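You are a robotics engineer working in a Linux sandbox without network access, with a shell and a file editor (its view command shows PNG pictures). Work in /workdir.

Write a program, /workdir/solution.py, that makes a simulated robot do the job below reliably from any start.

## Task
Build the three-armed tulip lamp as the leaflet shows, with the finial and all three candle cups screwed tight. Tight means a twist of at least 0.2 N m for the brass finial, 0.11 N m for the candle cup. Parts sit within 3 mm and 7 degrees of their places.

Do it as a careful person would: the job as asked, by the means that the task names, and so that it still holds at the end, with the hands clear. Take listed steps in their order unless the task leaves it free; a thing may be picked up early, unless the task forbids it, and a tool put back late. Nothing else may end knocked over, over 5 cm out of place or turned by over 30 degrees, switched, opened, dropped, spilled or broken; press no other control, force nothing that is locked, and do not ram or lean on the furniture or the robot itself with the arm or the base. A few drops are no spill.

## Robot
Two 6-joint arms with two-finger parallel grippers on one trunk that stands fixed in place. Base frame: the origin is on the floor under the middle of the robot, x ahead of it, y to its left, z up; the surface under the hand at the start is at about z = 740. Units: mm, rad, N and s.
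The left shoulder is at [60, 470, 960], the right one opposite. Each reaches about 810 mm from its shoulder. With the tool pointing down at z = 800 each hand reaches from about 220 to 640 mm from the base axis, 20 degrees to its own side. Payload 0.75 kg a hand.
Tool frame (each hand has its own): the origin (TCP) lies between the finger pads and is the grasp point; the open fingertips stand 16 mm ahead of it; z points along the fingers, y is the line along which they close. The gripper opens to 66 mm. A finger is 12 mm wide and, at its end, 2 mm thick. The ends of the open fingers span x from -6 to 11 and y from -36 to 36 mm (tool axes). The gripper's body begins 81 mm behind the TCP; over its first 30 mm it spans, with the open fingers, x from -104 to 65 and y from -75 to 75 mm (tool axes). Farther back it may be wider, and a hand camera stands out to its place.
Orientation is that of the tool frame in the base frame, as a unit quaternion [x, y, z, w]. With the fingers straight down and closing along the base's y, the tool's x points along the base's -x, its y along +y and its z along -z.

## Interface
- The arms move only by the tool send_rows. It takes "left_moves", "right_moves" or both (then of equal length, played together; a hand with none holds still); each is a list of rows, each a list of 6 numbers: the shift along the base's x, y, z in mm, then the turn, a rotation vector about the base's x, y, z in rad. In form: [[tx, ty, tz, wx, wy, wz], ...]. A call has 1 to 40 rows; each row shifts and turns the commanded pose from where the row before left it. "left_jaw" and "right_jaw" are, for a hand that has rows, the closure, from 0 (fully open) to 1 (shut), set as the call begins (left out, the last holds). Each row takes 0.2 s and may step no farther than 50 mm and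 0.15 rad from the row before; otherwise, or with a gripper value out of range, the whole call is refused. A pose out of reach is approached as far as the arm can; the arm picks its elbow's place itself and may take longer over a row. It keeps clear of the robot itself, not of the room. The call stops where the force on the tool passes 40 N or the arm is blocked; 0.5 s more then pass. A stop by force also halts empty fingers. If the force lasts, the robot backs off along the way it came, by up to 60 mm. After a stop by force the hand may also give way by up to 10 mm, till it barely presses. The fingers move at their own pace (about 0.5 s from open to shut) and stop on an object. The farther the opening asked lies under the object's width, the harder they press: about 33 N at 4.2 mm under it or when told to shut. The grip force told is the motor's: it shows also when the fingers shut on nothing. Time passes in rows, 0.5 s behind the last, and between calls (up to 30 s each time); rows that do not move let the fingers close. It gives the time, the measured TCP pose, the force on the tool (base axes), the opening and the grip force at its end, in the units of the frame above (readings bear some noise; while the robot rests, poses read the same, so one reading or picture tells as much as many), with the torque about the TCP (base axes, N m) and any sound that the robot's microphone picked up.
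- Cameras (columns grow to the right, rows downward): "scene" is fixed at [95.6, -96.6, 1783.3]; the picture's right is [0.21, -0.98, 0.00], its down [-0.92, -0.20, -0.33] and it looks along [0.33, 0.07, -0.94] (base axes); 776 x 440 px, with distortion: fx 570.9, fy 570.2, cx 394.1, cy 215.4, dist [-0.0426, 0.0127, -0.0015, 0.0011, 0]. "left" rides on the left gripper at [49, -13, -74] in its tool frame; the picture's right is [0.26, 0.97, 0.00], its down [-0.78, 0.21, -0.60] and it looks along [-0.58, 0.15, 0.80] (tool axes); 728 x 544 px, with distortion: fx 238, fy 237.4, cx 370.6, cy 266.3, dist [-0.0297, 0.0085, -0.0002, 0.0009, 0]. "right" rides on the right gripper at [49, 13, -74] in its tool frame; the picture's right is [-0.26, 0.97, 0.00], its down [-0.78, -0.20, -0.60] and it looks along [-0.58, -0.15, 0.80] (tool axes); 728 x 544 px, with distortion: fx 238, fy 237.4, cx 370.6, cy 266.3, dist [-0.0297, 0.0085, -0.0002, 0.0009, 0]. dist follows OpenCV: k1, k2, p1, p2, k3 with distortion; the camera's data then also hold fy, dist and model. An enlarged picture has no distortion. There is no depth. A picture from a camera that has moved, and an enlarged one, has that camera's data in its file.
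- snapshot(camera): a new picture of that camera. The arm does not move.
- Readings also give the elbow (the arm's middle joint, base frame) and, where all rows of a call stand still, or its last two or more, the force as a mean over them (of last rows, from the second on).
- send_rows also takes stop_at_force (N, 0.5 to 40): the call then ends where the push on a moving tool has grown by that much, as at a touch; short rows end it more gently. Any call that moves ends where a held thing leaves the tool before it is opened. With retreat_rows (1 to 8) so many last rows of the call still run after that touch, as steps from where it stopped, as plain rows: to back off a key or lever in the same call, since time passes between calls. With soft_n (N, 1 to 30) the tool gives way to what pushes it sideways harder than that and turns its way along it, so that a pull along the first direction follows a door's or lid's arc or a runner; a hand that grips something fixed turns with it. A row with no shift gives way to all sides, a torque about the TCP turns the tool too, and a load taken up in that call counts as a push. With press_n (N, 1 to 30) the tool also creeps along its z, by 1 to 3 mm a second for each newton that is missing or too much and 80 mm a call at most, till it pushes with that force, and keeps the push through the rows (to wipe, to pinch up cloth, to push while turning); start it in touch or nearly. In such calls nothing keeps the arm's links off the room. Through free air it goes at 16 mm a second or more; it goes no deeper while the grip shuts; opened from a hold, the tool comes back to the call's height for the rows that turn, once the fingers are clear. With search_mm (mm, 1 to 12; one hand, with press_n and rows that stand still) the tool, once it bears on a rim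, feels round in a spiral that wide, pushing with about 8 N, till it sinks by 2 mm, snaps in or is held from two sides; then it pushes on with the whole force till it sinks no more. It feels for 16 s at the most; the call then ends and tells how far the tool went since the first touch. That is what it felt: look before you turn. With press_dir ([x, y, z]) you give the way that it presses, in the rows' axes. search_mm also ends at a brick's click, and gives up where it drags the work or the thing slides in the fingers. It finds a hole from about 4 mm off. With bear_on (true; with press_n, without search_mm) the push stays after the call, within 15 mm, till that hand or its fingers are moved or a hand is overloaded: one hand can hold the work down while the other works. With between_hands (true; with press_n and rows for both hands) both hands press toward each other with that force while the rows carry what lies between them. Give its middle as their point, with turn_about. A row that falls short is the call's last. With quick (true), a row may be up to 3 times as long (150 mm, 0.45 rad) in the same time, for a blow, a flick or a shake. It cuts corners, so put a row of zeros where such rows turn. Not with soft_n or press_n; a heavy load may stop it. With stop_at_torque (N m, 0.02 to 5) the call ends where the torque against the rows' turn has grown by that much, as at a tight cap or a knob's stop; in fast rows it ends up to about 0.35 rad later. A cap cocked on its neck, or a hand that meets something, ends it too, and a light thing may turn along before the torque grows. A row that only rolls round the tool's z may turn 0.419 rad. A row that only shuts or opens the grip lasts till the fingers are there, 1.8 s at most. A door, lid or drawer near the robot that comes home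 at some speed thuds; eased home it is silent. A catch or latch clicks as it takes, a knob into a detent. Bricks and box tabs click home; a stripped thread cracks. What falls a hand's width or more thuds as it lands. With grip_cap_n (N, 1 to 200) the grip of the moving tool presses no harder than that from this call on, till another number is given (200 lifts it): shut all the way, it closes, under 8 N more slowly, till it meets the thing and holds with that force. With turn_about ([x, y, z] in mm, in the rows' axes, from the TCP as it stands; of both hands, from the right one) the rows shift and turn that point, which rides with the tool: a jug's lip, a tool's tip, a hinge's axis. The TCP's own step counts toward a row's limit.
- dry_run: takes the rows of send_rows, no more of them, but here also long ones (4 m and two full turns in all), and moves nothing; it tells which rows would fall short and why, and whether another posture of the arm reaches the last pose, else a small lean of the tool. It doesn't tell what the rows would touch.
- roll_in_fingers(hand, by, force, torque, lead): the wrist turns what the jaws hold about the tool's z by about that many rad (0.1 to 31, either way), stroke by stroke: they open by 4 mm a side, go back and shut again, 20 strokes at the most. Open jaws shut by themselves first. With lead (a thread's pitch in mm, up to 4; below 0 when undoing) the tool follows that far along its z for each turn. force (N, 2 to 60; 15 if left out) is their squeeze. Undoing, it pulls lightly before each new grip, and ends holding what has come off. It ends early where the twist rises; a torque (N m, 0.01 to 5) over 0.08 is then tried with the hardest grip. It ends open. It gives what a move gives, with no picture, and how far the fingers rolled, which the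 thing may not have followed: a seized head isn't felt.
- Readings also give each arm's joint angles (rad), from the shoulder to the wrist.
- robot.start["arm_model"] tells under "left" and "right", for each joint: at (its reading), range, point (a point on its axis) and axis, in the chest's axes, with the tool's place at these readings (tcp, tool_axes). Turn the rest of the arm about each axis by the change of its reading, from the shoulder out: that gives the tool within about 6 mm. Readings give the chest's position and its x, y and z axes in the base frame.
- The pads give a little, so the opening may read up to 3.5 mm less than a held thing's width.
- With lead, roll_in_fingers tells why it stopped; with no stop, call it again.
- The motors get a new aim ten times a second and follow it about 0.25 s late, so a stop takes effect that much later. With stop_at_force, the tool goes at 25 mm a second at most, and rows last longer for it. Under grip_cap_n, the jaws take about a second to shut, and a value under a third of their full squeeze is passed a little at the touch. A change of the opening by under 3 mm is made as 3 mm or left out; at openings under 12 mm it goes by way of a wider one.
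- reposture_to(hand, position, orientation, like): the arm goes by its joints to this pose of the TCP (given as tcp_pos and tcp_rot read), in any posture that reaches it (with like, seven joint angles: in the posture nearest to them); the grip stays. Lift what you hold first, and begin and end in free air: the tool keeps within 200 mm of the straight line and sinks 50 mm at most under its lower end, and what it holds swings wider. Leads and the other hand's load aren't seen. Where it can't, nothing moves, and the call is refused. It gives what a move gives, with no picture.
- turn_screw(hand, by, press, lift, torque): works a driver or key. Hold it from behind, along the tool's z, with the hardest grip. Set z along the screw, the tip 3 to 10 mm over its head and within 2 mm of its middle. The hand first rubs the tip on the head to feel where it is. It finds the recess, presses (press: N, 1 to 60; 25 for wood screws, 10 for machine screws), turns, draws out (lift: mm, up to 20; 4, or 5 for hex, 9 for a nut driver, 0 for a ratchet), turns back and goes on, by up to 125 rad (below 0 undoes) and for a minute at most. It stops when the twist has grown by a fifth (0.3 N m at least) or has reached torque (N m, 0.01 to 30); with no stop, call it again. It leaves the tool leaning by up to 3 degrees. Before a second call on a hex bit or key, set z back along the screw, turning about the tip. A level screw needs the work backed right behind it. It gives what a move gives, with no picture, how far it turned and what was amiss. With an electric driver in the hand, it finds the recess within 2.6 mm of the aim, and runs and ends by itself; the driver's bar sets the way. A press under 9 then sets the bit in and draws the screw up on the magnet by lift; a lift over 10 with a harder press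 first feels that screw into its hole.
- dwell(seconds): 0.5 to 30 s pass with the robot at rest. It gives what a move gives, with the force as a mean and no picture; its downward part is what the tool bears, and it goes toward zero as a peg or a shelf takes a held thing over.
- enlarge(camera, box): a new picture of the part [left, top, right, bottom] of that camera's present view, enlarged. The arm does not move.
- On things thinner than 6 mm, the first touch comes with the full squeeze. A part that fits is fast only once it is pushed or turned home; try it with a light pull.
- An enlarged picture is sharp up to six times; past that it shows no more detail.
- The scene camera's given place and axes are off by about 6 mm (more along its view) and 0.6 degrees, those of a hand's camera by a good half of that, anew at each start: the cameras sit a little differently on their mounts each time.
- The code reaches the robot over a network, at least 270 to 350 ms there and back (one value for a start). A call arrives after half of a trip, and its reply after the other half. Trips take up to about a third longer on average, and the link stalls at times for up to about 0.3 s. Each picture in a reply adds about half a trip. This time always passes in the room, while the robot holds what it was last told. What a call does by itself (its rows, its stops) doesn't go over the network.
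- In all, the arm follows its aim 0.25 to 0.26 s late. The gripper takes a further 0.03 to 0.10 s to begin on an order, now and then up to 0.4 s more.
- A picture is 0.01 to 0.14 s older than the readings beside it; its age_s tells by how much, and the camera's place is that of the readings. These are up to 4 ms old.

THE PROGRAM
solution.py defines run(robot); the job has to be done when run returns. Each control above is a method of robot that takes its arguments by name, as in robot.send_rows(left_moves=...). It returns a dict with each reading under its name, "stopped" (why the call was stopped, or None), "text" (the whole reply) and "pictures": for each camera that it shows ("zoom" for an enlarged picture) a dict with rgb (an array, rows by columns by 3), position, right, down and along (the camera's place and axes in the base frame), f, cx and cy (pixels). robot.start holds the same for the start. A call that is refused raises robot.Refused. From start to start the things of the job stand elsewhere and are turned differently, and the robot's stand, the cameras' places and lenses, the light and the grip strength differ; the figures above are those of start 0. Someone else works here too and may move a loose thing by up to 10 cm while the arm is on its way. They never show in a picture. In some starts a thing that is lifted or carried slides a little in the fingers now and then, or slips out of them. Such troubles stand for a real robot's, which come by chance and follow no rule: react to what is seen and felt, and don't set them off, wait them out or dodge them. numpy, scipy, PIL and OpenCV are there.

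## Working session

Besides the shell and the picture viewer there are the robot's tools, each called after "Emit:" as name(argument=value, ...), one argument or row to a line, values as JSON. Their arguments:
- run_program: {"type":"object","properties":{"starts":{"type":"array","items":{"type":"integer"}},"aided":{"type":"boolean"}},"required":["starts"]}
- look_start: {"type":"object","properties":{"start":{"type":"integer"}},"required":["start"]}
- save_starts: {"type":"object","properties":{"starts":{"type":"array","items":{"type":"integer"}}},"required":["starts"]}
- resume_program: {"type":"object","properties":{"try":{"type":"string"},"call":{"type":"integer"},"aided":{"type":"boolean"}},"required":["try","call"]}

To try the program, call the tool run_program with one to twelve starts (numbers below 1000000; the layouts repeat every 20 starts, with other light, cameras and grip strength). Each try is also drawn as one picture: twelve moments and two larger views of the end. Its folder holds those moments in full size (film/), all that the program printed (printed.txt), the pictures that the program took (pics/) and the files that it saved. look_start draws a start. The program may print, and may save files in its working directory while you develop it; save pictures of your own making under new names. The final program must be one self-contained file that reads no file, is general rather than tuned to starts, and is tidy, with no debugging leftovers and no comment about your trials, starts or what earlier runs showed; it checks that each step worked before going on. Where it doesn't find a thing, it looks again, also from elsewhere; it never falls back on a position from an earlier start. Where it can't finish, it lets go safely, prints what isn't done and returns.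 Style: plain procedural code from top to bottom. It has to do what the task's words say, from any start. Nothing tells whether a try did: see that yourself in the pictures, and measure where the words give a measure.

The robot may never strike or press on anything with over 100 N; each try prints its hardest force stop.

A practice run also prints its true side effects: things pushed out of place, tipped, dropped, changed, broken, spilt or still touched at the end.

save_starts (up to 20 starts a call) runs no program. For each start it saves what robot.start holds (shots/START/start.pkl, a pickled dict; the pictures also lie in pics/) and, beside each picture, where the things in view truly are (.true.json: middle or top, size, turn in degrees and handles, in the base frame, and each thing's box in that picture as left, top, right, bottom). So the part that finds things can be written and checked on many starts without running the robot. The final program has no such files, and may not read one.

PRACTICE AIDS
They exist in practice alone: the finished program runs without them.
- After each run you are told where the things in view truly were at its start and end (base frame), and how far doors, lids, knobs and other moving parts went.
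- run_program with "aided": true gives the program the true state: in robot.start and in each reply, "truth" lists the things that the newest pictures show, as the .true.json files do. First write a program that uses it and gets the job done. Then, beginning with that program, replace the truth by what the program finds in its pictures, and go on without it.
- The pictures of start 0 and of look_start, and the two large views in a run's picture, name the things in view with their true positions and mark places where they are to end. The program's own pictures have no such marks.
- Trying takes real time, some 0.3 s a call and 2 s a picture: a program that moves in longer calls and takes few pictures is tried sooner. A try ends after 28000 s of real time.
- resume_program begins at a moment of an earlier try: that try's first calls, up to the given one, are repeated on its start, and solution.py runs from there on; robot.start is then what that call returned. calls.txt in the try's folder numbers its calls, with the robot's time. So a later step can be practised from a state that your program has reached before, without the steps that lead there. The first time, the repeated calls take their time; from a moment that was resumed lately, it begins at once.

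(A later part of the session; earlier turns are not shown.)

```bash
cd /workdir && cat src/c_fit.py src/e_arm.py
```

```text
# ---------------------------------------------------------------- fitting shapes to pictures
# A view is an undistorted, colour-balanced picture with its lens. An item is (shape, material, pose).
# Poses in this section are in the camera's frame.

def chroma(image):
    image = image + 6
    return np.log(image[..., 0] / image[..., 1]), np.log(image[..., 2] / image[..., 1])


def colour_balance(rgb):
    """The gains that give the green table top its standard colour."""
    image = cv2.GaussianBlur(rgb.astype(np.float32), (0, 0), 1.0)
    red, blue = chroma(image)
    table = (red < -0.08) & (red > -0.45) & (blue < 0) & (blue > -0.35) & (image[..., 1] > 64)
    return TABLE_COLOUR / np.median(image[table], 0) if table.mean() > 0.02 else np.ones(3)


def view_of(picture, gains):
    rgb = picture['rgb']
    f, cx, cy = picture['f'], picture['cx'], picture['cy']
    if 'dist' in picture:
        lens = np.array([[f, 0, cx], [0, picture['fy'], cy], [0, 0, 1]])
        plain = np.array([[f, 0, cx], [0, f, cy], [0, 0, 1]])
        rgb = cv2.undistort(rgb, lens, np.array(picture['dist'], float), None, plain)
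    axes = Rotation.from_matrix(np.array([picture['right'], picture['down'], picture['along']]).T).as_matrix()
    return dict(image=cv2.GaussianBlur((rgb * gains).astype(np.float32), (0, 0), 0.8), f=f, centre=np.array([cx, cy]),
                size=np.array(rgb.shape[1::-1]), told=pose(picture['position'], axes))


def likeness(view, material):
    """How much each pixel looks like the material, from 0 to 1."""
    def above(x, width):
        return np.clip(0.5 + x / (2 * width), 0, 1)

    if material not in view:
        red, blue = chroma(view['image'])
        light = view['image'].max(-1)
        if material == 'brass':
            like = np.maximum(above(-blue - 0.42, 0.15) * above(-blue - 0.9 * red - 0.05, 0.12),
                              above(light - 235, 15) * above(red + 0.03, 0.03) * above(-blue - 0.06, 0.04))
        elif material == 'copper':
            like = above(red - 0.08, 0.1) * above(-blue - 0.15, 0.08) * above(blue + 1.2 * red + 0.5, 0.15)
        elif material == 'glass':
            like = above(red + 0.02, 0.1) * above(red - 0.2 + above(light - 50, 10) * above(150 - light, 30) * 0.25, 0.08)
        elif material == 'gilt':
            like = cv2.GaussianBlur(view['image'][..., 1] - 1.1 * view['image'][..., 2], (0, 0), 1.3) / 40
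        elif material == 'turquoise':
            like = above(-red - 0.42, 0.12) * above(blue + 0.14, 0.06)
        elif material == 'wax':
            like = above(red + 0.11, 0.05) * above(0.14 - red, 0.05) * above(blue + 0.3, 0.08) * above(light - 85, 20)
        else:
            like = above(red + 0.12, 0.05) * above(0.25 - abs(blue), 0.1) * above(85 - light, 15)
        view[material] = like.astype(np.float32)
    return view[material]


def project(view, X):
    return view['centre'] + view['f'] * X[..., :2] / np.maximum(X[..., 2:], 1e-3)


def ray(view, uv):
    uv = np.asarray(uv, float)
    return np.concatenate([(uv - view['centre']) / view['f'], np.ones(uv.shape[:-1] + (1,))], -1)


def in_picture(view, uv, margin=4):
    return ((uv > margin) & (uv < view['size'] - 1 - margin)).all(-1)


def sample(image, at):
    at = at.astype(np.float32)
    return cv2.remap(image, at[..., 0], at[..., 1], cv2.INTER_LINEAR, borderMode=cv2.BORDER_REPLICATE)


def solids_of(items, T=np.eye(4)):
    return [(T @ at @ S, *rest) for model, _, at in items for S, *rest in model['solids']]


def drawn(view, items, T, others=()):
    """The outline of items that stand in the frame T: for each item its material and its points,
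    the directions across them and where it ends. Others are items that may hide them."""
    out = []
    for model, material, at in items:
        back = inv(T @ at)
        X, N, outer = outline(model, back[:3, 3], solids_of(others, back))
        X, N = carry(at, X), N @ at[:3, :3].T
        keep = in_picture(view, project(view, carry(T, X)))
        if keep.any():
            out.append((material, X[keep], N[keep], outer[keep] | (material == 'gilt')))
    return out


def edges_across(view, material, uv, across, outer, reach):
    """The edges (for gilt, the thin lines) on a short line across each pixel:
    their offsets and how well they suit (0 to 1)."""
    k = np.arange(-reach - 3, reach + 4)
    lines = [uv[:, None] + side * across[:, None, ::-1] * [1, -1] + k[:, None] * across[:, None] for side in (-2, 0, 2)]
    colour = sum(sample(view['image'], at) for at in lines) / 3
    like = sum(sample(likeness(view, material), at) for at in lines) / 3
    height = like[:, 2:-2] if material == 'gilt' else np.linalg.norm(colour[:, 3:-1] - colour[:, 1:-3], axis=-1) / 2
    left, mid, right = height[:, :-2], height[:, 1:-1], height[:, 2:]
    peak = (mid > left) & (mid >= right)
    offset = k[3:-3] + np.where(peak, (right - left) / np.maximum(2 * (2 * mid - left - right), 1e-6), 0)
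    if material == 'gilt':
        contrast, suit = np.maximum(mid - (like[:, :-6] + like[:, 6:]) / 2 - 0.015, 0) / 0.04, 1.0
    else:
        contrast = np.maximum(mid - 0.7, 0) / (1.0 + 0.025 * colour[:, 3:-3].mean(-1))
        inside, outside = np.maximum(like[:, :-6], like[:, 1:-5]), like[:, 6:]
        suit = np.where(outer[:, None], (0.05 + 0.95 * inside) * (1 - 0.65 * outside), 0.35 * (inside + outside))
    return offset, peak * suit * contrast ** 2 / (1 + contrast ** 2)


def slide(view, items, T, others, reach, count=1):
    """The poses, shifted across the view by up to reach pixels, at which the outline encloses
    its colour best, each after its score (1 at the most)."""
    reach, points = int(reach), []
    score = np.zeros((2 * reach + 1, 2 * reach + 1), np.float32)
    for material, X, N, outer in drawn(view, items[:1], T, others):
        C, across = carry(T, X[outer]), unit((N[outer] @ T[:3, :3].T)[:, :2])
        like = np.pad(cv2.GaussianBlur(likeness(view, material), (0, 0), 1.5), reach + 4, mode='edge')
        for side, weight in ((-3, 1.0), (3, -0.6)):
            for u, v in np.rint(project(view, C) + side * across).astype(int) + 4:
                score += weight * like[v:v + 2 * reach + 1, u:u + 2 * reach + 1]
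        points += list(C)
    if len(points) < 10:
        return []
    peaks = np.argwhere((score == ndimage.maximum_filter(score, 11)) & (score > 0.15 * len(points)))
    peaks = peaks[np.argsort(-score[tuple(peaks.T)])[:count]]
    middle = np.mean(points, 0)
    at = project(view, middle)
    return [(score[tuple(p)] / len(points), pose((ray(view, at + p[::-1] - reach) - ray(view, at)) * middle[2]) @ T)
            for p in peaks]


def refine(view, items, T, others, expected, doubt, blur):
    """Draws the outline of items onto the edges in the view by moving their frame T, which is held
    to the expected pose by the covariance doubt (mm and rad in its own axes). Gives the pose, the
    share of the outline that lies on edges, and what the picture alone tells about the pose."""
    hold = np.linalg.inv(doubt)
    result = dict(pose=T, share=0.0, count=0, information=np.zeros((6, 6)))
    finest = max(1.0, items[0][0].get('rough', 0.2) * view['f'] / max(np.linalg.norm(T[:3, 3]), 60))
    for sigma in np.maximum(blur, 0.9 * finest):
        rows = []
        for material, X, N, outer in drawn(view, items, T, others):
            C, across = carry(T, X), unit((N @ T[:3, :3].T)[:, :2])
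            g = (np.c_[across, -(across * C[:, :2]).sum(1) / C[:, 2]] * view['f'] / C[:, 2:]) @ T[:3, :3]
            rows.append((np.c_[g, np.cross(X, g)], outer,
                         *edges_across(view, material, project(view, C), across, outer, int(2.5 * sigma + 1))))
        if not rows:
            break
        J, outer, offset, strength = (np.concatenate(v) for v in zip(*rows))
        trust = np.where(outer, 1.0, np.clip(2.0 / sigma, 0, 1) ** 2) / (2.0 * sigma) ** 2
        step, off = np.zeros(6), difference(expected, T)
        for _ in range(4):
            miss = offset - (J @ step)[:, None]
            w = strength * np.exp(-0.5 * (miss / sigma) ** 2)
            total = w.sum(1)
            weighted = J.T * (trust * total / (total + 0.2))
            step = np.linalg.solve(weighted @ J + hold, weighted @ ((w * offset).sum(1) / (total + 1e-9)) - hold @ off)
        T = nudged(T, step)
        met = (strength * np.exp(-0.5 * (miss / (1.2 * finest)) ** 2)).max(1)
        result = dict(pose=T, share=met.sum() / np.where(outer, 1, 0.7).sum(), count=len(J), information=weighted @ J)
    return result


def best_fit(view, items, middle, expected, doubt, others):
    """Fits items near their expected pose, searching as widely as the doubt about it calls for."""
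    at = carry(expected, middle)
    G = (expected[:3, :3] @ lever(np.zeros(3), middle)[:3])[:2] * view['f'] / max(at[2], 30)
    pixels = np.sqrt(np.linalg.eigvalsh(G @ doubt @ G.T)[-1])
    spread, axes = np.linalg.eigh(doubt[3:, 3:])
    turned = doubt[:, 3:] @ axes[:, -1] / np.sqrt(spread[-1])
    results = []
    for amount in (0, -1.2, 1.2, -2.4, 2.4) if spread[-1] > 0.09 ** 2 else (0,):
        guess = nudged(expected, amount * turned)
        starts = [] if amount else [(guess, np.clip(1.5 * pixels, 2.5, 9))]
        if pixels > 4:
            starts += [(T, 5) for _, T in slide(view, items, guess, others, min(3 * pixels, 150), 1 if amount else 2)]
        for T, blur in starts:
            result = refine(view, items, T, others, expected, doubt, np.r_[np.geomspace(blur, 0.9, int(3 + blur / 2)), 0.9])
            result['step'] = difference(expected, result['pose'])
            result['surprise'] = np.sqrt(result['step'] @ np.linalg.solve(doubt, result['step']))
            results.append(result)
        if not 0.12 < max(result['share'] for result in results) < 0.65:
            break
    return max(results, key=lambda result: result['share'] - 0.015 * result['surprise'])


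# ---------------------------------------------------------------- moving the arms
# Joint vectors q are readings. A hand's error model turns them into the true pose of its tool:
# six joint offsets, a shift of the whole arm, and a small remainder that changes with the posture.

JOINTS = [0, 1, 3, 4, 5, 6]
SCALE = np.array([1, 1, 1, 200, 200, 200.0])


class Trouble(Exception):
    """A step did not work."""


def new_hand(robot, side, slot):
    model, chest = robot.start['arm_model'][side], np.round(robot.start['chest position'])
    rest = pose(model['tcp'] + chest, Rotation.from_matrix(np.transpose(model['tool_axes'])).as_matrix())
    picture = robot.start['pictures'][side]
    gains = colour_balance(picture['rgb'])
    view = view_of(picture, gains)
    told_mount = inv(rest) @ view['told']
    hand = dict(robot=robot, side=side, slot=slot, rest=rest, at=np.array(model['at'])[JOINTS],
                points=np.array(model['point'])[JOINTS] + chest, axes=unit(np.array(model['axis'])[JOINTS]),
                limits=np.array(model['range'])[JOINTS], error=np.zeros(15), command=rest, way=np.zeros(6),
                friction=np.ones(6), lag_doubt=np.tile(np.diag([0.003 ** 2, 0.2 ** 2]), (6, 1, 1)),
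                gains=gains, lens={key: view[key] for key in ('f', 'centre', 'size')},
                told_mount=told_mount, mount=told_mount, held=None)
    take_reading(hand, robot.start)
    hand['seen_at'] = hand['q']
    return hand


def forward(hand, q):
    """The tool's pose at these joint angles, and its step for each joint."""
    R, p, axes, points = np.eye(3), np.zeros(3), [], []
    for axis, point, angle in zip(hand['axes'], hand['points'], q - hand['at']):
        axes.append(R @ axis)
        points.append(R @ point + p)
        R = R @ turn(axis * angle)
        p = points[-1] - R @ point
    T = pose(p, R) @ hand['rest']
    return T, np.vstack([np.cross(axes, T[:3, 3] - points).T, np.transpose(axes)])


def inverse(hand, T, q):
    """The joint angles near q that come closest to the pose T, and by how much they miss it."""
    for _ in range(25):
        at, J = forward(hand, q)
        miss, J = step_between(at, T) * SCALE, J * SCALE[:, None]
        if np.linalg.norm(miss) < 0.01:
            break
        step = np.linalg.solve(J.T @ J + (1 + 3 * np.linalg.norm(miss)) * np.eye(6), J.T @ miss)
        q = q + step * min(1, 0.4 / abs(step).max())
    return q, np.linalg.norm(miss)


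def tool_pose(hand, q=None):
    T = forward(hand, (hand['q'] if q is None else q) + hand['error'][:6])[0]
    return nudged(pose(hand['error'][6:9]) @ T, hand['error'][9:])


def joints_for(hand, T, near=None):
    """The readings at which the tool truly has the pose T; None if the arm can't go there with ease."""
    offsets, shift, rest = np.split(hand['error'], [6, 9])
    goal = pose(-shift) @ T @ inv(nudged(pose(), rest))
    wrist = carry(goal, (0, 0, -200)) - hand['points'][1]
    if np.linalg.norm(wrist) > 600:
        return None
    if near is None:
        bearing, sense = np.arctan2(wrist[1], wrist[0]), hand['axes'][0, 2]
        near = np.array([sense * bearing, 0.1, 1.3, 0, 1.5, sense * wrap(bearing - yaw_of(T) + np.pi)])
    q, miss = inverse(hand, goal, near + offsets)
    q = q - offsets
    inside = (q > hand['limits'][:, 0] + 0.04).all() and (q < hand['limits'][:, 1] - 0.04).all()
    return q if miss < 0.1 and inside and q[2] > 0.45 and q[4] > 0.25 else None


def take_reading(hand, reply):
    side = hand['side']
    read = pose(reply[side + '_tcp_pos'], Rotation.from_quat(reply[side + '_tcp_rot']).as_matrix())
    angles = np.array(reply[side + '_joint angles'])[JOINTS]
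    at, J = forward(hand, angles)
    weight = np.repeat([1 / 0.1, 1 / 0.0007], 3)
    A, b = np.vstack([J * weight[:, None], np.eye(6) / 0.0006]), np.r_[step_between(at, read) * weight, np.zeros(6)]
    hand['q'] = angles + np.linalg.lstsq(A, b, rcond=None)[0]
    hand['width'] = reply[side + '_grip_width']
    hand['twist'] = -read[:3, 2] @ reply[side + '_wrist_torque']


def sag_and_band(hand, q):
    """A moving joint trails its command by the sag plus or minus the band of its friction."""
    T, J = forward(hand, q)
    arm = (lever(T[:3, 3], carry(T, (0, 0, -150))) @ J)[2, 1] / 500
    return np.array([0, 6.5 + 32 * arm, -6.5, 0, 0, 0]) / 1000, np.array([3, 5.7 + 16 * abs(arm), 6.7, 2.3, 3.3, 3]) / 1000


def lead(hand, q, way):
    sag, band = sag_and_band(hand, q)
    return sag + way * band * hand['friction']


def rows_to(hand, goal):
    """Rows that take the command to the goal; they are rounded as the robot rounds them."""
    step = step_between(hand['command'], goal)
    count = int(max(np.linalg.norm(step[:3]) / 48, np.linalg.norm(step[3:]) / 0.145)) + 1
    row = np.r_[(step[:3] / count).round(1), (step[3:] / count).round(4)]
    for _ in range(count):
        hand['command'] = moved(hand['command'], row)
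    return [row.tolist()] * count


def forget_command(hand):
    """After a stop the command lies wherever the robot left it; it is found again while moving."""
    hand['command'], hand['way'] = forward(hand, hand['q'])[0], np.zeros(6)
    hand['lag_doubt'][:, 0, 0] += 0.02 ** 2


def send(hand, rows, **options):
    """Plays the rows; tells whether they ran to their end."""
    for k in range(0, len(rows), 40):
        reply = hand['robot'].send_rows(**{hand['side'] + '_moves': rows[k:k + 40]}, **options)
        take_reading(hand, reply)
        if reply['stopped'] or any('out of reach' in key for key in reply):
            forget_command(hand)
            if hand['held'] and 'left the tool' in (reply['stopped'] or ''):
                raise Trouble(f"the {hand['held']['kind']} has slipped out of the fingers")
            return False
    return True


def learn_lag(hand, goal, travel):
    """Shares what each joint fell short by between a shift of its command and its friction."""
    band, shift = sag_and_band(hand, goal)[1], np.zeros(6)
    for j in np.flatnonzero(abs(hand['way']) == 1):
        doubt, h = hand['lag_doubt'][j], np.array([1, hand['way'][j] * band[j]])
        doubt += np.diag([0.0004 ** 2 + min(0.01 * travel, 0.004) ** 2, 0.01 ** 2])
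        short, expected = goal[j] - hand['q'][j], h @ doubt @ h + 0.0005 ** 2
        gain = doubt @ h / max(expected, abs(short) * np.sqrt(expected) / 3)
        shift[j], more = gain * short
        hand['friction'][j] = np.clip(hand['friction'][j] + more, 0.3, 2.5)
        doubt -= np.outer(gain, h @ doubt)
    hand['command'] = moved(hand['command'], -forward(hand, goal)[1] @ shift)


def follow(hand, path, free=True, rest=1):
    """Leads the joints along a path of joint vectors, one a row. In free air it learns their lag.
    Friction alone can stop a stretched arm for a moment, so it tries again from where it stands."""
    for _ in range(3):
        rows, before, start = [], hand['q'], hand['q']
        for q in path:
            hand['way'] = np.where(abs(q - before) > 2e-4, np.sign(q - before), hand['way'] if rows else 0)
            rows += rows_to(hand, forward(hand, q + lead(hand, q, hand['way']))[0])
            before = q
        if send(hand, rows + [[0.0] * 6] * rest):
            if free:
                learn_lag(hand, before, abs(before - start).max())
            return
        path = path[np.argmin(np.linalg.norm(np.array(path) - hand['q'], axis=1)):]
        path = [q for a, b in zip([hand['q']] + path, path) for q in ((a + b) / 2, b)]
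    raise Trouble(f"the {hand['side']} hand is blocked")


def straight(hand, q, T, end, pace):
    """Joint vectors from q to end, which is the pose T, along which the tool goes straight by pace mm a row."""
    A = tool_pose(hand, q)
    count = int(max(1.4 * np.linalg.norm(T[:3, 3] - A[:3, 3]) / pace, 280 * abs(end - q).max() / pace, 18 * abs(end - q)[:3].max() ** 0.5)) + 1
    path = []
    for t in np.arange(1, count) / count:
        t = t * t * (3 - 2 * t)
        guess = q + t * (end - q)
        at = pose(A[:3, 3] + t * (T[:3, 3] - A[:3, 3]), tool_pose(hand, guess)[:3, :3])
        exact = joints_for(hand, at, guess)
        path.append(guess if exact is None else exact)
    return path + [end]


def miss_of(hand, T, point=(0, 0, 0)):
    """How far a point that rides with the tool is from where it would be at the pose T."""
    return carry(T, point) - carry(tool_pose(hand), point)


def move(hand, T, pace=20.0, free=True):
    """Moves the tool straight to the true pose T nearby; slow moves wait for the arm to come to rest."""
    end = joints_for(hand, T, hand['q'])
    if end is None:
        raise Trouble(f"the {hand['side']} hand can't reach {T[:3, 3].round()}")
    follow(hand, straight(hand, hand['q'], T, end, pace), free, 4 if pace < 6 else 1)


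def relax(hand, sink=0.0):
    """Takes the strain off the joints, so that the tool stays put, or bears down a little, when it is shaken."""
    hand['way'] = np.zeros(6)
    send(hand, rows_to(hand, raised(forward(hand, hand['q'] + lead(hand, hand['q'], 0))[0], -sink)) + [[0.0] * 6] * 2)


def close_in(hand, T, within, point=(0, 0, 0)):
    """Comes down to the pose T until a point of the tool ends that near to the line over its place.
    The soft joints are most precise in even steps that all go the same way."""
    for attempt in range(5):
        if attempt:
            move(hand, raised(T, 17), 8)
        for height in (16, 10, 5, 0):
            if -miss_of(hand, T)[2] > height + 2.5:
                move(hand, raised(T, height), 5)
        if np.linalg.norm(miss_of(hand, T, point)[:2]) < within * (1 + 0.25 * attempt):
            return
    if np.linalg.norm(miss_of(hand, T, point)) > 4:
        raise Trouble(f"the {hand['side']} hand does not get to {T[:3, 3].round()}")


def permitted(hand, T):
    """Whether the robot lets the tool come down to the pose T, which may be too near to its own body."""
    low = joints_for(hand, T)
    high = None if low is None else joints_for(hand, raised(T, 60), low)
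    if high is None:
        return False
    path = [hand['command']] + [forward(hand, q)[0] for q in (*np.linspace(hand['q'], high, 4)[1:], low + lead(hand, low, np.sign(low - high)))]
    reply = hand['robot'].dry_run(**{hand['side'] + '_moves': [step_between(A, B).tolist() for A, B in zip(path, path[1:])]})
    return not any('fall short' in key and '4' in value.split('(')[0] for key, value in reply.items())


def roll(hand, angle, rest=1, **options):
    """Turns the tool about its own axis, clockwise from above; tells whether it turned all the way."""
    count = int(abs(angle) / 0.4) + 1
    row = np.r_[0, 0, 0, (hand['command'][:3, 2] * angle / count).round(4)]
    for _ in range(count):
        hand['command'] = moved(hand['command'], row)
    return send(hand, [row.tolist()] * count + [[0.0] * 6] * rest, **options)


def set_jaw(hand, width, squeeze=200):
    send(hand, [[0.0] * 6], grip_cap_n=squeeze, **{hand['side'] + '_jaw': float(np.clip(1 - width / 66, 0, 1))})
```

```bash
cd /workdir && cat src/f_see.py src/g_plan.py
```

```text
# ---------------------------------------------------------------- keeping track of the things
# One Kalman filter holds the errors of both arms and the poses of all things, so that every
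# picture places what it shows and calibrates the arm that took it. A thing is 'loose' on the
# table, 'built' into the lamp, or 'held'; the pose of a held thing is given in the tool's frame.

ARM_SPREAD = np.array([0.012, 0.015, 0.015, 0.05, 0.06, 0.07, 15, 15, 15, 0.8, 0.8, 0.8, 0.003, 0.003, 0.003])
PLATFORM = ((-200, -620, 700), (170, 620, 826))
WORK_AREA = np.array([(180, -760), (760, 520)])


def new_world(robot):
    hands = {side: new_hand(robot, side, slice(15 * i, 15 * i + 15)) for i, side in enumerate(('left', 'right'))}
    doubt = np.diag(np.tile(ARM_SPREAD, 2) ** 2)
    for hand in hands.values():
        G = np.zeros((3, 30))
        G[:, hand['slot']] = error_steps(hand)[:3]
        doubt -= doubt @ G.T @ np.linalg.solve(G @ doubt @ G.T + 6 ** 2 * np.eye(3), G @ doubt)
    return dict(hands=hands, doubt=doubt, things=[], emptied=[], site=None)


def error_steps(hand):
    """How each of the arm's errors moves its tool."""
    T, J = forward(hand, hand['q'] + hand['error'][:6])
    return np.hstack([J, np.eye(6)[:, :3], both(T)])


def camera_pose(hand, tool=None):
    return (tool_pose(hand) if tool is None else tool) @ hand['mount']


def things_of(world, state, kind=None):
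    return [thing for thing in world['things'] if thing['state'] == state and kind in (None, thing['kind'])]


def known(world, thing):
    return any(thing is other for other in world['things'])


def standing(world):
    return [thing for thing in world['things'] if thing['state'] != 'held']


def cloud_of(thing):
    return carry(thing['pose'], PARTS[thing['kind']]['cloud'])


def middle_of(thing):
    return carry(thing['pose'], PARTS[thing['kind']]['middle'])


def enter(world, kind, state, T, spread, base=None):
    """Adds a thing that is known to within spread, either by itself or on a base that it moves with."""
    doubt, n = world['doubt'], len(world['doubt'])
    G = np.zeros((6, n))
    if base is not None:
        G[:, base['slot']] = lever(base['pose'][:3, 3], T[:3, 3])
    world['doubt'] = np.block([[doubt, doubt @ G.T], [G @ doubt, G @ doubt @ G.T + np.diag(np.square(spread))]])
    thing = dict(kind=kind, state=state, pose=T, slot=slice(n, n + 6))
    world['things'].append(thing)
    return thing


def forget(world, thing):
    world['things'] = [other for other in world['things'] if other is not thing]
    gone = thing['slot']
    world['doubt'] = np.delete(np.delete(world['doubt'], gone, 0), gone, 1)
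    for other in world['things']:
        if other['slot'].start > gone.start:
            other['slot'] = slice(other['slot'].start - 6, other['slot'].stop - 6)


def loosen(world, things, spread, about):
    """These things may have shifted and turned together about a point, by about spread."""
    G = np.zeros((len(world['doubt']), 6))
    for thing in things:
        G[thing['slot']] = lever(about, thing['pose'][:3, 3])
    world['doubt'] = world['doubt'] + G @ np.diag(np.square(spread)) @ G.T


def racks(world):
    """The corners of the racks' blocks, each with the pose that it stands in."""
    stands = world['emptied'] + [thing for thing in things_of(world, 'loose') if thing['kind'] in RACKS]
    return [(P, thing['pose']) for thing in stands for P in RACKS[thing['kind']][1]]


def scenery(world, hand, tool=None, without=None):
    """Everything that may hide a thing from this hand's camera, in that camera's frame."""
    back, to_tool = inv(camera_pose(hand, tool)), inv(hand['mount'])
    items = finger_items(hand['width'], to_tool)
    items += [(hull(P), 'wood', back @ T) for P, T in racks(world) + [(corners(*PLATFORM), pose())]]
    placed = [(thing, back @ thing['pose']) for thing in standing(world)]
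    if hand['held']:
        placed.append((hand['held'], to_tool @ hand['held']['pose']))
    return items + [(s, m, T) for thing, T in placed if thing is not without for s, m, _ in PARTS[thing['kind']]['items']]


def photograph(world, hand, points=None, margin=10.0):
    """A new view: the whole picture, or enlarged around these points of the room."""
    robot, side = hand['robot'], hand['side']
    if points is None:
        picture = robot.snapshot(camera=side)['pictures'][side]
    else:
        lens, C = hand['lens'], carry(inv(camera_pose(hand)), points)
        uv = np.clip(project(lens, C), 0, lens['size'])
        scale = lens['f'] / max(np.median(C[:, 2]), 40)
        part_of = np.clip(((np.ptp(uv, axis=0) + 2 * margin * scale) / lens['size']).max(), max(0.2, scale / 7), 0.9)
        size = np.rint(part_of * lens['size'])
        corner = np.clip(np.rint((uv.min(0) + uv.max(0) - size) / 2), 0, lens['size'] - size)
        picture = robot.enlarge(camera=side, box=[int(v) for v in np.r_[corner, corner + size]])['pictures']['zoom']
    view = view_of(picture, hand['gains'])
    hand['q'] = inverse(hand, view['told'] @ inv(hand['told_mount']), hand['q'])[0]
    keep = np.exp(-np.linalg.norm((hand['q'] - hand['seen_at']) * (1, 1, 1, 0.5, 0.5, 0.3)))
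    hand['seen_at'] = hand['q']
    rest = slice(hand['slot'].start + 9, hand['slot'].stop)
    hand['error'][9:] *= keep
    world['doubt'][rest] *= keep
    world['doubt'][:, rest] *= keep
    world['doubt'][rest, rest] += (1 - keep ** 2) * np.diag(ARM_SPREAD[9:] ** 2)
    return view


def find_mount(hand, views):
    """The camera's true place on the gripper, from where it sees the fingers."""
    told, doubt = inv(hand['told_mount']), np.diag(np.square([3, 3, 4.5, 0.007, 0.007, 0.007]))
    results = [refine(view, finger_items(hand['width']), told, (), told, doubt, (16, 12, 8, 6, 4, 2, 1.3, 1)) for view in views]
    hand['mount'] = inv(max(results, key=lambda result: result['share'])['pose'])


def fit_noise(view, T, part):
    """What a fit of a part at the pose T is off by even in a perfect picture."""
    at = carry(T, part['middle'])
    along, distance = unit(at) @ T[:3, :3], np.linalg.norm(at)
    pixel = distance / view['f']
    blur = 0.06 + 0.3 * pixel
    noise = np.diag(np.square([blur] * 3 + [0.005 + 0.7 * blur / part['radius']] * 3))
    noise[:3, :3] += np.outer(along, along) * (distance * (0.002 + (0.02 + 0.9 * pixel) / part['radius'])) ** 2
    return lever(part['middle'], np.zeros(3)) @ noise @ lever(part['middle'], np.zeros(3)).T


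def match(world, hand, view, thing):
    """Fits a thing near where it is expected in the view."""
    part, T = PARTS[thing['kind']], thing['pose']
    expected = inv(hand['mount'] if thing['state'] == 'held' else camera_pose(hand)) @ T
    G = np.zeros((6, len(world['doubt'])))
    G[:, thing['slot']] = np.eye(6)
    if thing['state'] != 'held':
        G[:, hand['slot']] = -lever(tool_pose(hand)[:3, 3], T[:3, 3]) @ error_steps(hand)
    G = both(T).T @ G
    doubt = G @ world['doubt'] @ G.T + fit_noise(view, expected, part)
    result = best_fit(view, part['items'], part['middle'], expected, doubt, scenery(world, hand, without=thing))
    return dict(result, G=G, doubt=doubt)


def learn(world, result):
    hold = np.linalg.inv(result['doubt'])
    spread = world['doubt'] @ result['G'].T
    change = spread @ hold @ result['step']
    world['doubt'] -= spread @ (hold - hold @ np.linalg.solve(result['information'] + hold, hold)) @ spread.T
    world['doubt'] = (world['doubt'] + world['doubt'].T) / 2
    for hand in world['hands'].values():
        hand['error'] += change[hand['slot']]
    for thing in world['things']:
        thing['pose'] = moved(thing['pose'], change[thing['slot']])


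def observe(world, hand, view, thing, least=0.4):
    """Looks for a thing where it is expected and learns from it; tells whether it is there."""
    result = match(world, hand, view, thing)
    found = result['count'] >= 30 and result['share'] >= least and result['surprise'] < 6
    if found:
        learn(world, result)
    return found


def observe_moved(world, hand, view, thing, along, spread, about, least=0.35):
    """Like observe, for a thing that has most likely stayed put but may have moved by spread, along with others."""
    before, still = world['doubt'], match(world, hand, view, thing)
    loosen(world, along, spread, about)
    result = match(world, hand, view, thing)
    if result['share'] < still['share'] + 0.04 and still['surprise'] < 3.5:
        world['doubt'], result = before, still
    if result['count'] < 30 or result['share'] < least or result['surprise'] > 6:
        world['doubt'] = before
        return False
    learn(world, result)
    return True


def visible(world, hand, view, thing, tool=None):
    """The share of a thing's outline that is neither hidden nor outside the picture."""
    items, T = PARTS[thing['kind']]['items'], inv(camera_pose(hand, tool)) @ thing['pose']
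    if carry(T, PARTS[thing['kind']]['middle'])[2] < 40:
        return 0.0
    seen = sum(len(X) for _, X, _, _ in drawn(view, items, T, scenery(world, hand, tool, thing)))
    return seen and seen / sum(len(X) for _, X, _, _ in drawn(dict(view, f=1.0, centre=view['size'] / 2), items, T))


def review(world, hand, view):
    """Checks the things nearby against a whole picture, and forgets loose ones that are gone."""
    eye = camera_pose(hand)[:3, 3]
    for thing in sorted(standing(world), key=lambda thing: np.linalg.norm(middle_of(thing) - eye)):
        if np.linalg.norm(middle_of(thing) - eye) < 380 and visible(world, hand, view, thing) > 0.7:
            if not observe(world, hand, view, thing, 0.3) and thing['state'] == 'loose':
                forget(world, thing)


def missing(world, kind):
    return PARTS[kind]['count'] - sum(thing['kind'] == kind for thing in world['things'])


def standing_spread(kind):
    give = 0.02 if kind in RACKS else 0.002
    return 20, 20, 0.5 if kind in RACKS else 0.1, give, give, 0.2 if PARTS[kind]['period'] else 0.001


def guesses(world, hand, view, kind, way):
    """Poses of a part of this kind near where a line of sight points, each after its score."""
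    part, camera, others = PARTS[kind], camera_pose(hand), scenery(world, hand)
    z = RACKS[kind][0] if kind in RACKS else TABLE
    way = camera[:3, :3] @ way
    distance = (z + part['middle'][2] - camera[2, 3]) / min(way[2], -0.01)
    at = camera[:3, 3] + distance * way
    if way[2] > -0.55 or distance > 420 or (at[:2] < WORK_AREA[0]).any() or (at[:2] > WORK_AREA[1]).any():
        return []
    out = []
    for yaw in np.arange(0, part['period'] or 0.1, deg(15)):
        T = inv(camera) @ upright(*at, yaw) @ pose(-part['middle'])
        for score, T in slide(view, part['items'], T, others, (12 + part['radius']) * view['f'] / distance):
            middle = carry(camera @ T, part['middle']) - camera[:3, 3]
            middle = camera[:3, 3] + middle * (at[2] - camera[2, 3]) / middle[2]
            out.append((score, kind, upright(*middle, yaw) @ pose(-part['middle'])))
    return sorted(out, key=lambda guess: -guess[0])[:2]


def confirm(world, hand, view, candidates):
    """Tries candidates against an enlarged picture and takes the best for a new thing if it fits well."""
    plausible = []
    for _, kind, T in candidates:
        thing = enter(world, kind, 'loose', T, standing_spread(kind))
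        result = match(world, hand, view, thing)
        if result['share'] > 0.3 and visible(world, hand, view, thing) > 0.6:
            if PARTS[kind]['period']:
                thing['pose'] = T @ upright(0, 0, 0, result['step'][5])
            plausible.append(thing)
        forget(world, thing)
    if not plausible:
        return
    close, best = photograph(world, hand, np.vstack([cloud_of(thing) for thing in plausible]), 20), (0.43, None)
    for guess in plausible:
        thing = enter(world, guess['kind'], 'loose', guess['pose'], standing_spread(guess['kind']))
        result = match(world, hand, close, thing)
        forget(world, thing)
        if result['surprise'] < 5 and result['share'] > best[0] and vacant(world, guess['kind'], camera_pose(hand) @ result['pose']):
            best = result['share'], thing, result
    if best[1]:
        enter(world, best[1]['kind'], 'loose', best[1]['pose'], standing_spread(best[1]['kind']))
        learn(world, best[2])


def search(world, hand, view, kinds):
    """Looks in a whole picture for missing parts, wherever their colour shows and no known thing explains it."""
    for material in dict.fromkeys(PARTS[kind]['material'] for kind in kinds if missing(world, kind)):
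        like = cv2.GaussianBlur(likeness(view, material), (0, 0), 4)
        seeds = np.argwhere((like == ndimage.maximum_filter(like, 25)) & (like > 0.4))
        mass = cv2.GaussianBlur(like, (0, 0), 15)
        used, tried = [], []
        for seed in seeds[np.argsort(-mass[tuple(seeds.T)])]:
            way = unit(ray(view, seed[::-1]))
            if any(np.linalg.norm(seed - other) < 14 for other in used):
                continue
            used.append(seed)
            if blocked(np.zeros((1, 3)), way[None], solids_of(scenery(world, hand)), 5, 600, 0)[0]:
                continue
            candidates = [guess for kind in kinds if PARTS[kind]['material'] == material and missing(world, kind)
                          for guess in guesses(world, hand, view, kind, way) if guess[0] > 0.4 and vacant(world, *guess[1:])]
            candidates = [(score, kind, T) for score, kind, T in sorted(candidates, key=lambda guess: -guess[0])[:3]
                          if not any(kind == k and np.linalg.norm(difference(T, at) * SCALE / (1, 1, 1, 1, 1, 4)) < 8 for _, k, at in tried)]
            tried += candidates
            confirm(world, hand, view, candidates)


def vacant(world, kind, T):
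    middle = carry(T, PARTS[kind]['middle'])
    return all(np.linalg.norm(cloud_of(thing) - middle, axis=1).min() > 14 and
               np.linalg.norm((middle_of(thing) - middle)[:2]) > 22 for thing in standing(world))


# ---------------------------------------------------------------- planning moves

def box_cloud(lo, hi, gap):
    axes = [np.linspace(a, b, int((b - a) / gap) + 2) for a, b in zip(lo, hi)]
    return np.stack(np.meshgrid(*axes), -1).reshape(-1, 3)


def obstacles(world, without=()):
    """Points on everything that the hand must keep clear of: things, racks, the leaflet and the robot's platform."""
    clouds = [cloud_of(thing) for thing in standing(world) if not any(thing is other for other in without)]
    clouds += [carry(T, box_cloud(P.min(0), P.max(0), 9)) for P, T in racks(world)]
    (_, y0, _), (x1, y1, z1) = PLATFORM
    clouds += [box_cloud((x1 - 90, y0, z1), (x1, y1, z1), 12), box_cloud((x1, y0, TABLE), (x1, y1, z1), 12)]
    candles = [thing['pose'][:3, 3] for thing in world['emptied'] + things_of(world, 'loose') if thing['kind'] == 'candle']
    if candles:
        x, y, _ = np.median(candles, 0)
        board = box_cloud((x + 65, y - 230, TABLE), (x + 65, y + 200, TABLE + 340), 14)
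        clouds.append(board + np.outer(board[:, 2] - TABLE, (0.38, 0, 0)))
    return np.vstack(clouds)


def clearance(hulls, T, points):
    """The gap between the gripper at the pose T and the nearest of the points, up to 40 mm."""
    X, gap = carry(inv(T), points), 40.0
    X = X[np.linalg.norm(X, axis=1) < 260]
    for P, planes in hulls:
        near = X[((X > P.min(0) - gap) & (X < P.max(0) + gap)).all(1)]
        if len(near):
            gap = min(gap, (near @ planes[:, :3].T + planes[:, 3]).max(1).min())
    return gap


def lowest(hulls, T):
    return min(carry(T, P)[:, 2].min() for P, _ in hulls)


def moving_hulls(hand):
    hulls = gripper_hulls(hand['width'])
    if hand['held']:
        P = cloud_of(hand['held'])
        hulls.append((P, ConvexHull(P).equations))
    return hulls


def awkwardness(hand, T, rise, hulls, points, wrist=None):
    """How unwelcome it is to bring the tool down by rise to the pose T; infinite if that can't be done."""
    gap = min(clearance(hulls, raised(T, h), points) for h in np.linspace(0, rise, 4))
    low = joints_for(hand, T) if gap > 1.5 and lowest(hulls, T) > TABLE + 1.5 else None
    high = None if low is None else joints_for(hand, raised(T, rise), low)
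    if high is None:
        return np.inf
    stretch = max(0.95 - min(low[2], high[2]), 0)
    strain = max(abs(low[5]) - 2.5, 0) + max(low[4] - 2.0, 0) + max(0.7 - high[4], 0)
    return 40 / (gap + 2) + 20 * stretch ** 2 + 4 * strain + 0.5 * abs(low[3]) + (0.1 * abs(low[5]) if wrist is None else abs(low[5] - wrist))


def holding(kind, point, yaw, tilt=0.0, cant=0.0):
    """The tool's pose in the frame of a part that it holds by that point."""
    R = pointing_down(yaw, tilt) @ turn((cant, 0, 0))
    return pose(point - R @ PARTS[kind]['pad'], R)


def opening_for(kind):
    return min(66.0, PARTS[kind]['width'] + 12)


def spins(kind):
    """The turns about its axis that leave a part as it was."""
    return np.arange(0, 2 * np.pi - 0.01, PARTS[kind]['period'] or deg(15))


def choose_grip(world, hand, thing, goal=None, rise=0.0):
    """The best way to hold a thing so that it can be picked up, and lowered by rise to the goal."""
    kind, part = thing['kind'], PARTS[thing['kind']]
    points, hulls = obstacles(world, [thing]), gripper_hulls(opening_for(kind))
    ways = [((15 if part['thread'] else 5) * abs(tilt) + 10 * abs(cant) + 3 * (k > 0) + 0.5 * facing, (point, facing, tilt, cant))
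            for k, (point, cant) in enumerate(part['grips']) for tilt in deg([0, 10, -10, 20, -20, 30, 40])
            for facing in ((0, np.pi) if part['period'] else (0,))]
    best = (np.inf, None)
    for extra, way in sorted(ways, key=lambda way: way[0]):
        if extra + 1.5 > best[0]:
            break
        grips = [upright(0, 0, 0, spin) @ holding(kind, *way) for spin in spins(kind)]
        if goal is not None:
            extra += min(awkwardness(hand, goal @ G, rise, hulls, points) for G in grips)
        if extra < best[0]:
            options = [(extra + awkwardness(hand, thing['pose'] @ G, 60, hulls, points), G) for G in grips]
            for cost, G in sorted(options, key=lambda option: option[0])[:6]:
                if cost < best[0] and permitted(hand, pose((-3, 0, 0)) @ thing['pose'] @ G):
                    best = cost, G
    if best[1] is None:
        raise Trouble(f'there is no way to take the {kind}')
    return best[1]


def best_spin(world, hand, goal, rise):
    """The turn about its axis in which the held part is best lowered to the goal; a screw with the wrist wound back."""
    kind, back = hand['held']['kind'], inv(hand['held']['pose'])
    points, hulls = obstacles(world), gripper_hulls(opening_for(kind))
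    wrist = -2.4 if PARTS[kind]['thread'] else None
    costs = [awkwardness(hand, goal @ upright(0, 0, 0, spin) @ back, rise, hulls, points, wrist) for spin in spins(kind)]
    if not np.isfinite(min(costs)):
        raise Trouble(f'the {kind} is held so that it cannot be put in its place')
    return upright(0, 0, 0, spins(kind)[np.argmin(costs)])


def within_reach(hand, T, near):
    """The pose T and its joints, drawn toward the shoulder as far as needed to reach it; T and None if that fails."""
    outward = unit((T[:3, 3] - hand['points'][1]) * (1, 1, 0))
    for shift in (0, -6, -15, 15, -30, 30, -50, 50, -80, -120):
        at = pose(shift * outward) @ T
        q = joints_for(hand, at, near)
        if q is not None:
            return at, q
    return T, None


def travel(world, hand, T):
    """Takes the tool to the pose T: up, across and down, as low as is clear of everything."""
    start, end = tool_pose(hand), joints_for(hand, T)
    if end is None:
        raise Trouble(f"the {hand['side']} hand can't reach {T[:3, 3].round()}")
    points, hulls = obstacles(world), moving_hulls(hand)
    wanted = min(14, clearance(hulls, start, points) - 1, clearance(hulls, T, points) - 1)
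    level = max(start[2, 3], T[2, 3])
    if np.linalg.norm(T[:3, 3] - start[:3, 3]) > 90:
        level = max(level, *(TABLE + 115 + at[2, 3] - lowest(hulls, at) for at in (start, T)))
    best, pace = (-np.inf, None), 18.0 if hand['held'] else 25.0
    for z in np.arange(level, max(level + 1, 1130), 18):
        up, over = within_reach(hand, raised(start, z - start[2, 3]), hand['q']), within_reach(hand, raised(T, z - T[2, 3]), end)
        if up[1] is None or over[1] is None:
            continue
        path = [hand['q']]
        for at, q in (up, over, (T, end)):
            if abs(q - path[-1]).max() > 0.003:
                path += straight(hand, path[-1], at, q, pace)
        gap = min(clearance(hulls, tool_pose(hand, q), points) for q in path + [(a + b) / 2 for a, b in zip(path, path[1:])])
        best = max(best, (gap, path[1:] or [end]), key=lambda option: option[0])
        if gap >= wanted:
            break
    if best[0] < min(wanted, 3):
        raise Trouble(f"the {hand['side']} hand finds no clear way to {T[:3, 3].round()}")
    follow(hand, best[1])


def vantage(world, hand, T, targets):
    """A pose near T, and no lower, from which the camera sees the targets well."""
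    points, hulls = obstacles(world), moving_hulls(hand)
    ahead, aside = unit(-T[:3, 0] * (1, 1, 0)), unit(T[:3, 1] * (1, 1, 0))
    options = []
    for rise in (0, 20, 45):
        for shift in (0 * ahead, 20 * ahead, 40 * ahead, 60 * ahead, 25 * aside, -25 * aside):
            at = pose(shift + rise * UP) @ T
            if clearance(hulls, at, points) > 5 and joints_for(hand, at) is not None:
                seen = np.mean([visible(world, hand, hand['lens'], thing, at) for thing in targets])
                options.append((seen - 0.004 * np.linalg.norm(shift) - 0.004 * rise, at))
    return next((at for _, at in sorted(options, key=lambda option: -option[0]) if at[0, 3] > 270 or permitted(hand, at)), T)


def viewpoint(world, hand, thing, marks=()):
    """A pose anywhere over a thing from which the camera sees it, and these marks, well."""
    points, hulls = obstacles(world), moving_hulls(hand)
    top = np.r_[middle_of(thing)[:2], cloud_of(thing)[:, 2].max()]
    poses = [pose(top + rise * UP, pointing_down(yaw, tilt)) for rise in (45, 90, 150) for yaw in deg(np.arange(0, 360, 30)) for tilt in deg([0, 20])]
    options = sorted([(awkwardness(hand, T, 20, hulls, points) + 0.02 * (T[2, 3] - top[2]), T) for T in poses], key=lambda option: option[0])
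    options = [(cost - 8 * np.mean([visible(world, hand, hand['lens'], other, T) for other in (thing, thing, *marks)]), T)
               for cost, T in options[:10] if np.isfinite(cost)]
    if not options:
        raise Trouble(f"the {hand['side']} hand can't get a look at the {thing['kind']}")
    return min(options, key=lambda option: option[0])[1]


def park(world, hand):
    T = pose((310, 410 * np.sign(hand['points'][1, 1]), 1000), pointing_down(0))
    if np.linalg.norm(miss_of(hand, T)) > 30:
        travel(world, hand, T)


def take_turn(world, side):
    """Parks the other hand and gives this one."""
    for hand in world['hands'].values():
        if hand['side'] != side:
            park(world, hand)
    world['turn'] = side
    return world['hands'].get(side)
```

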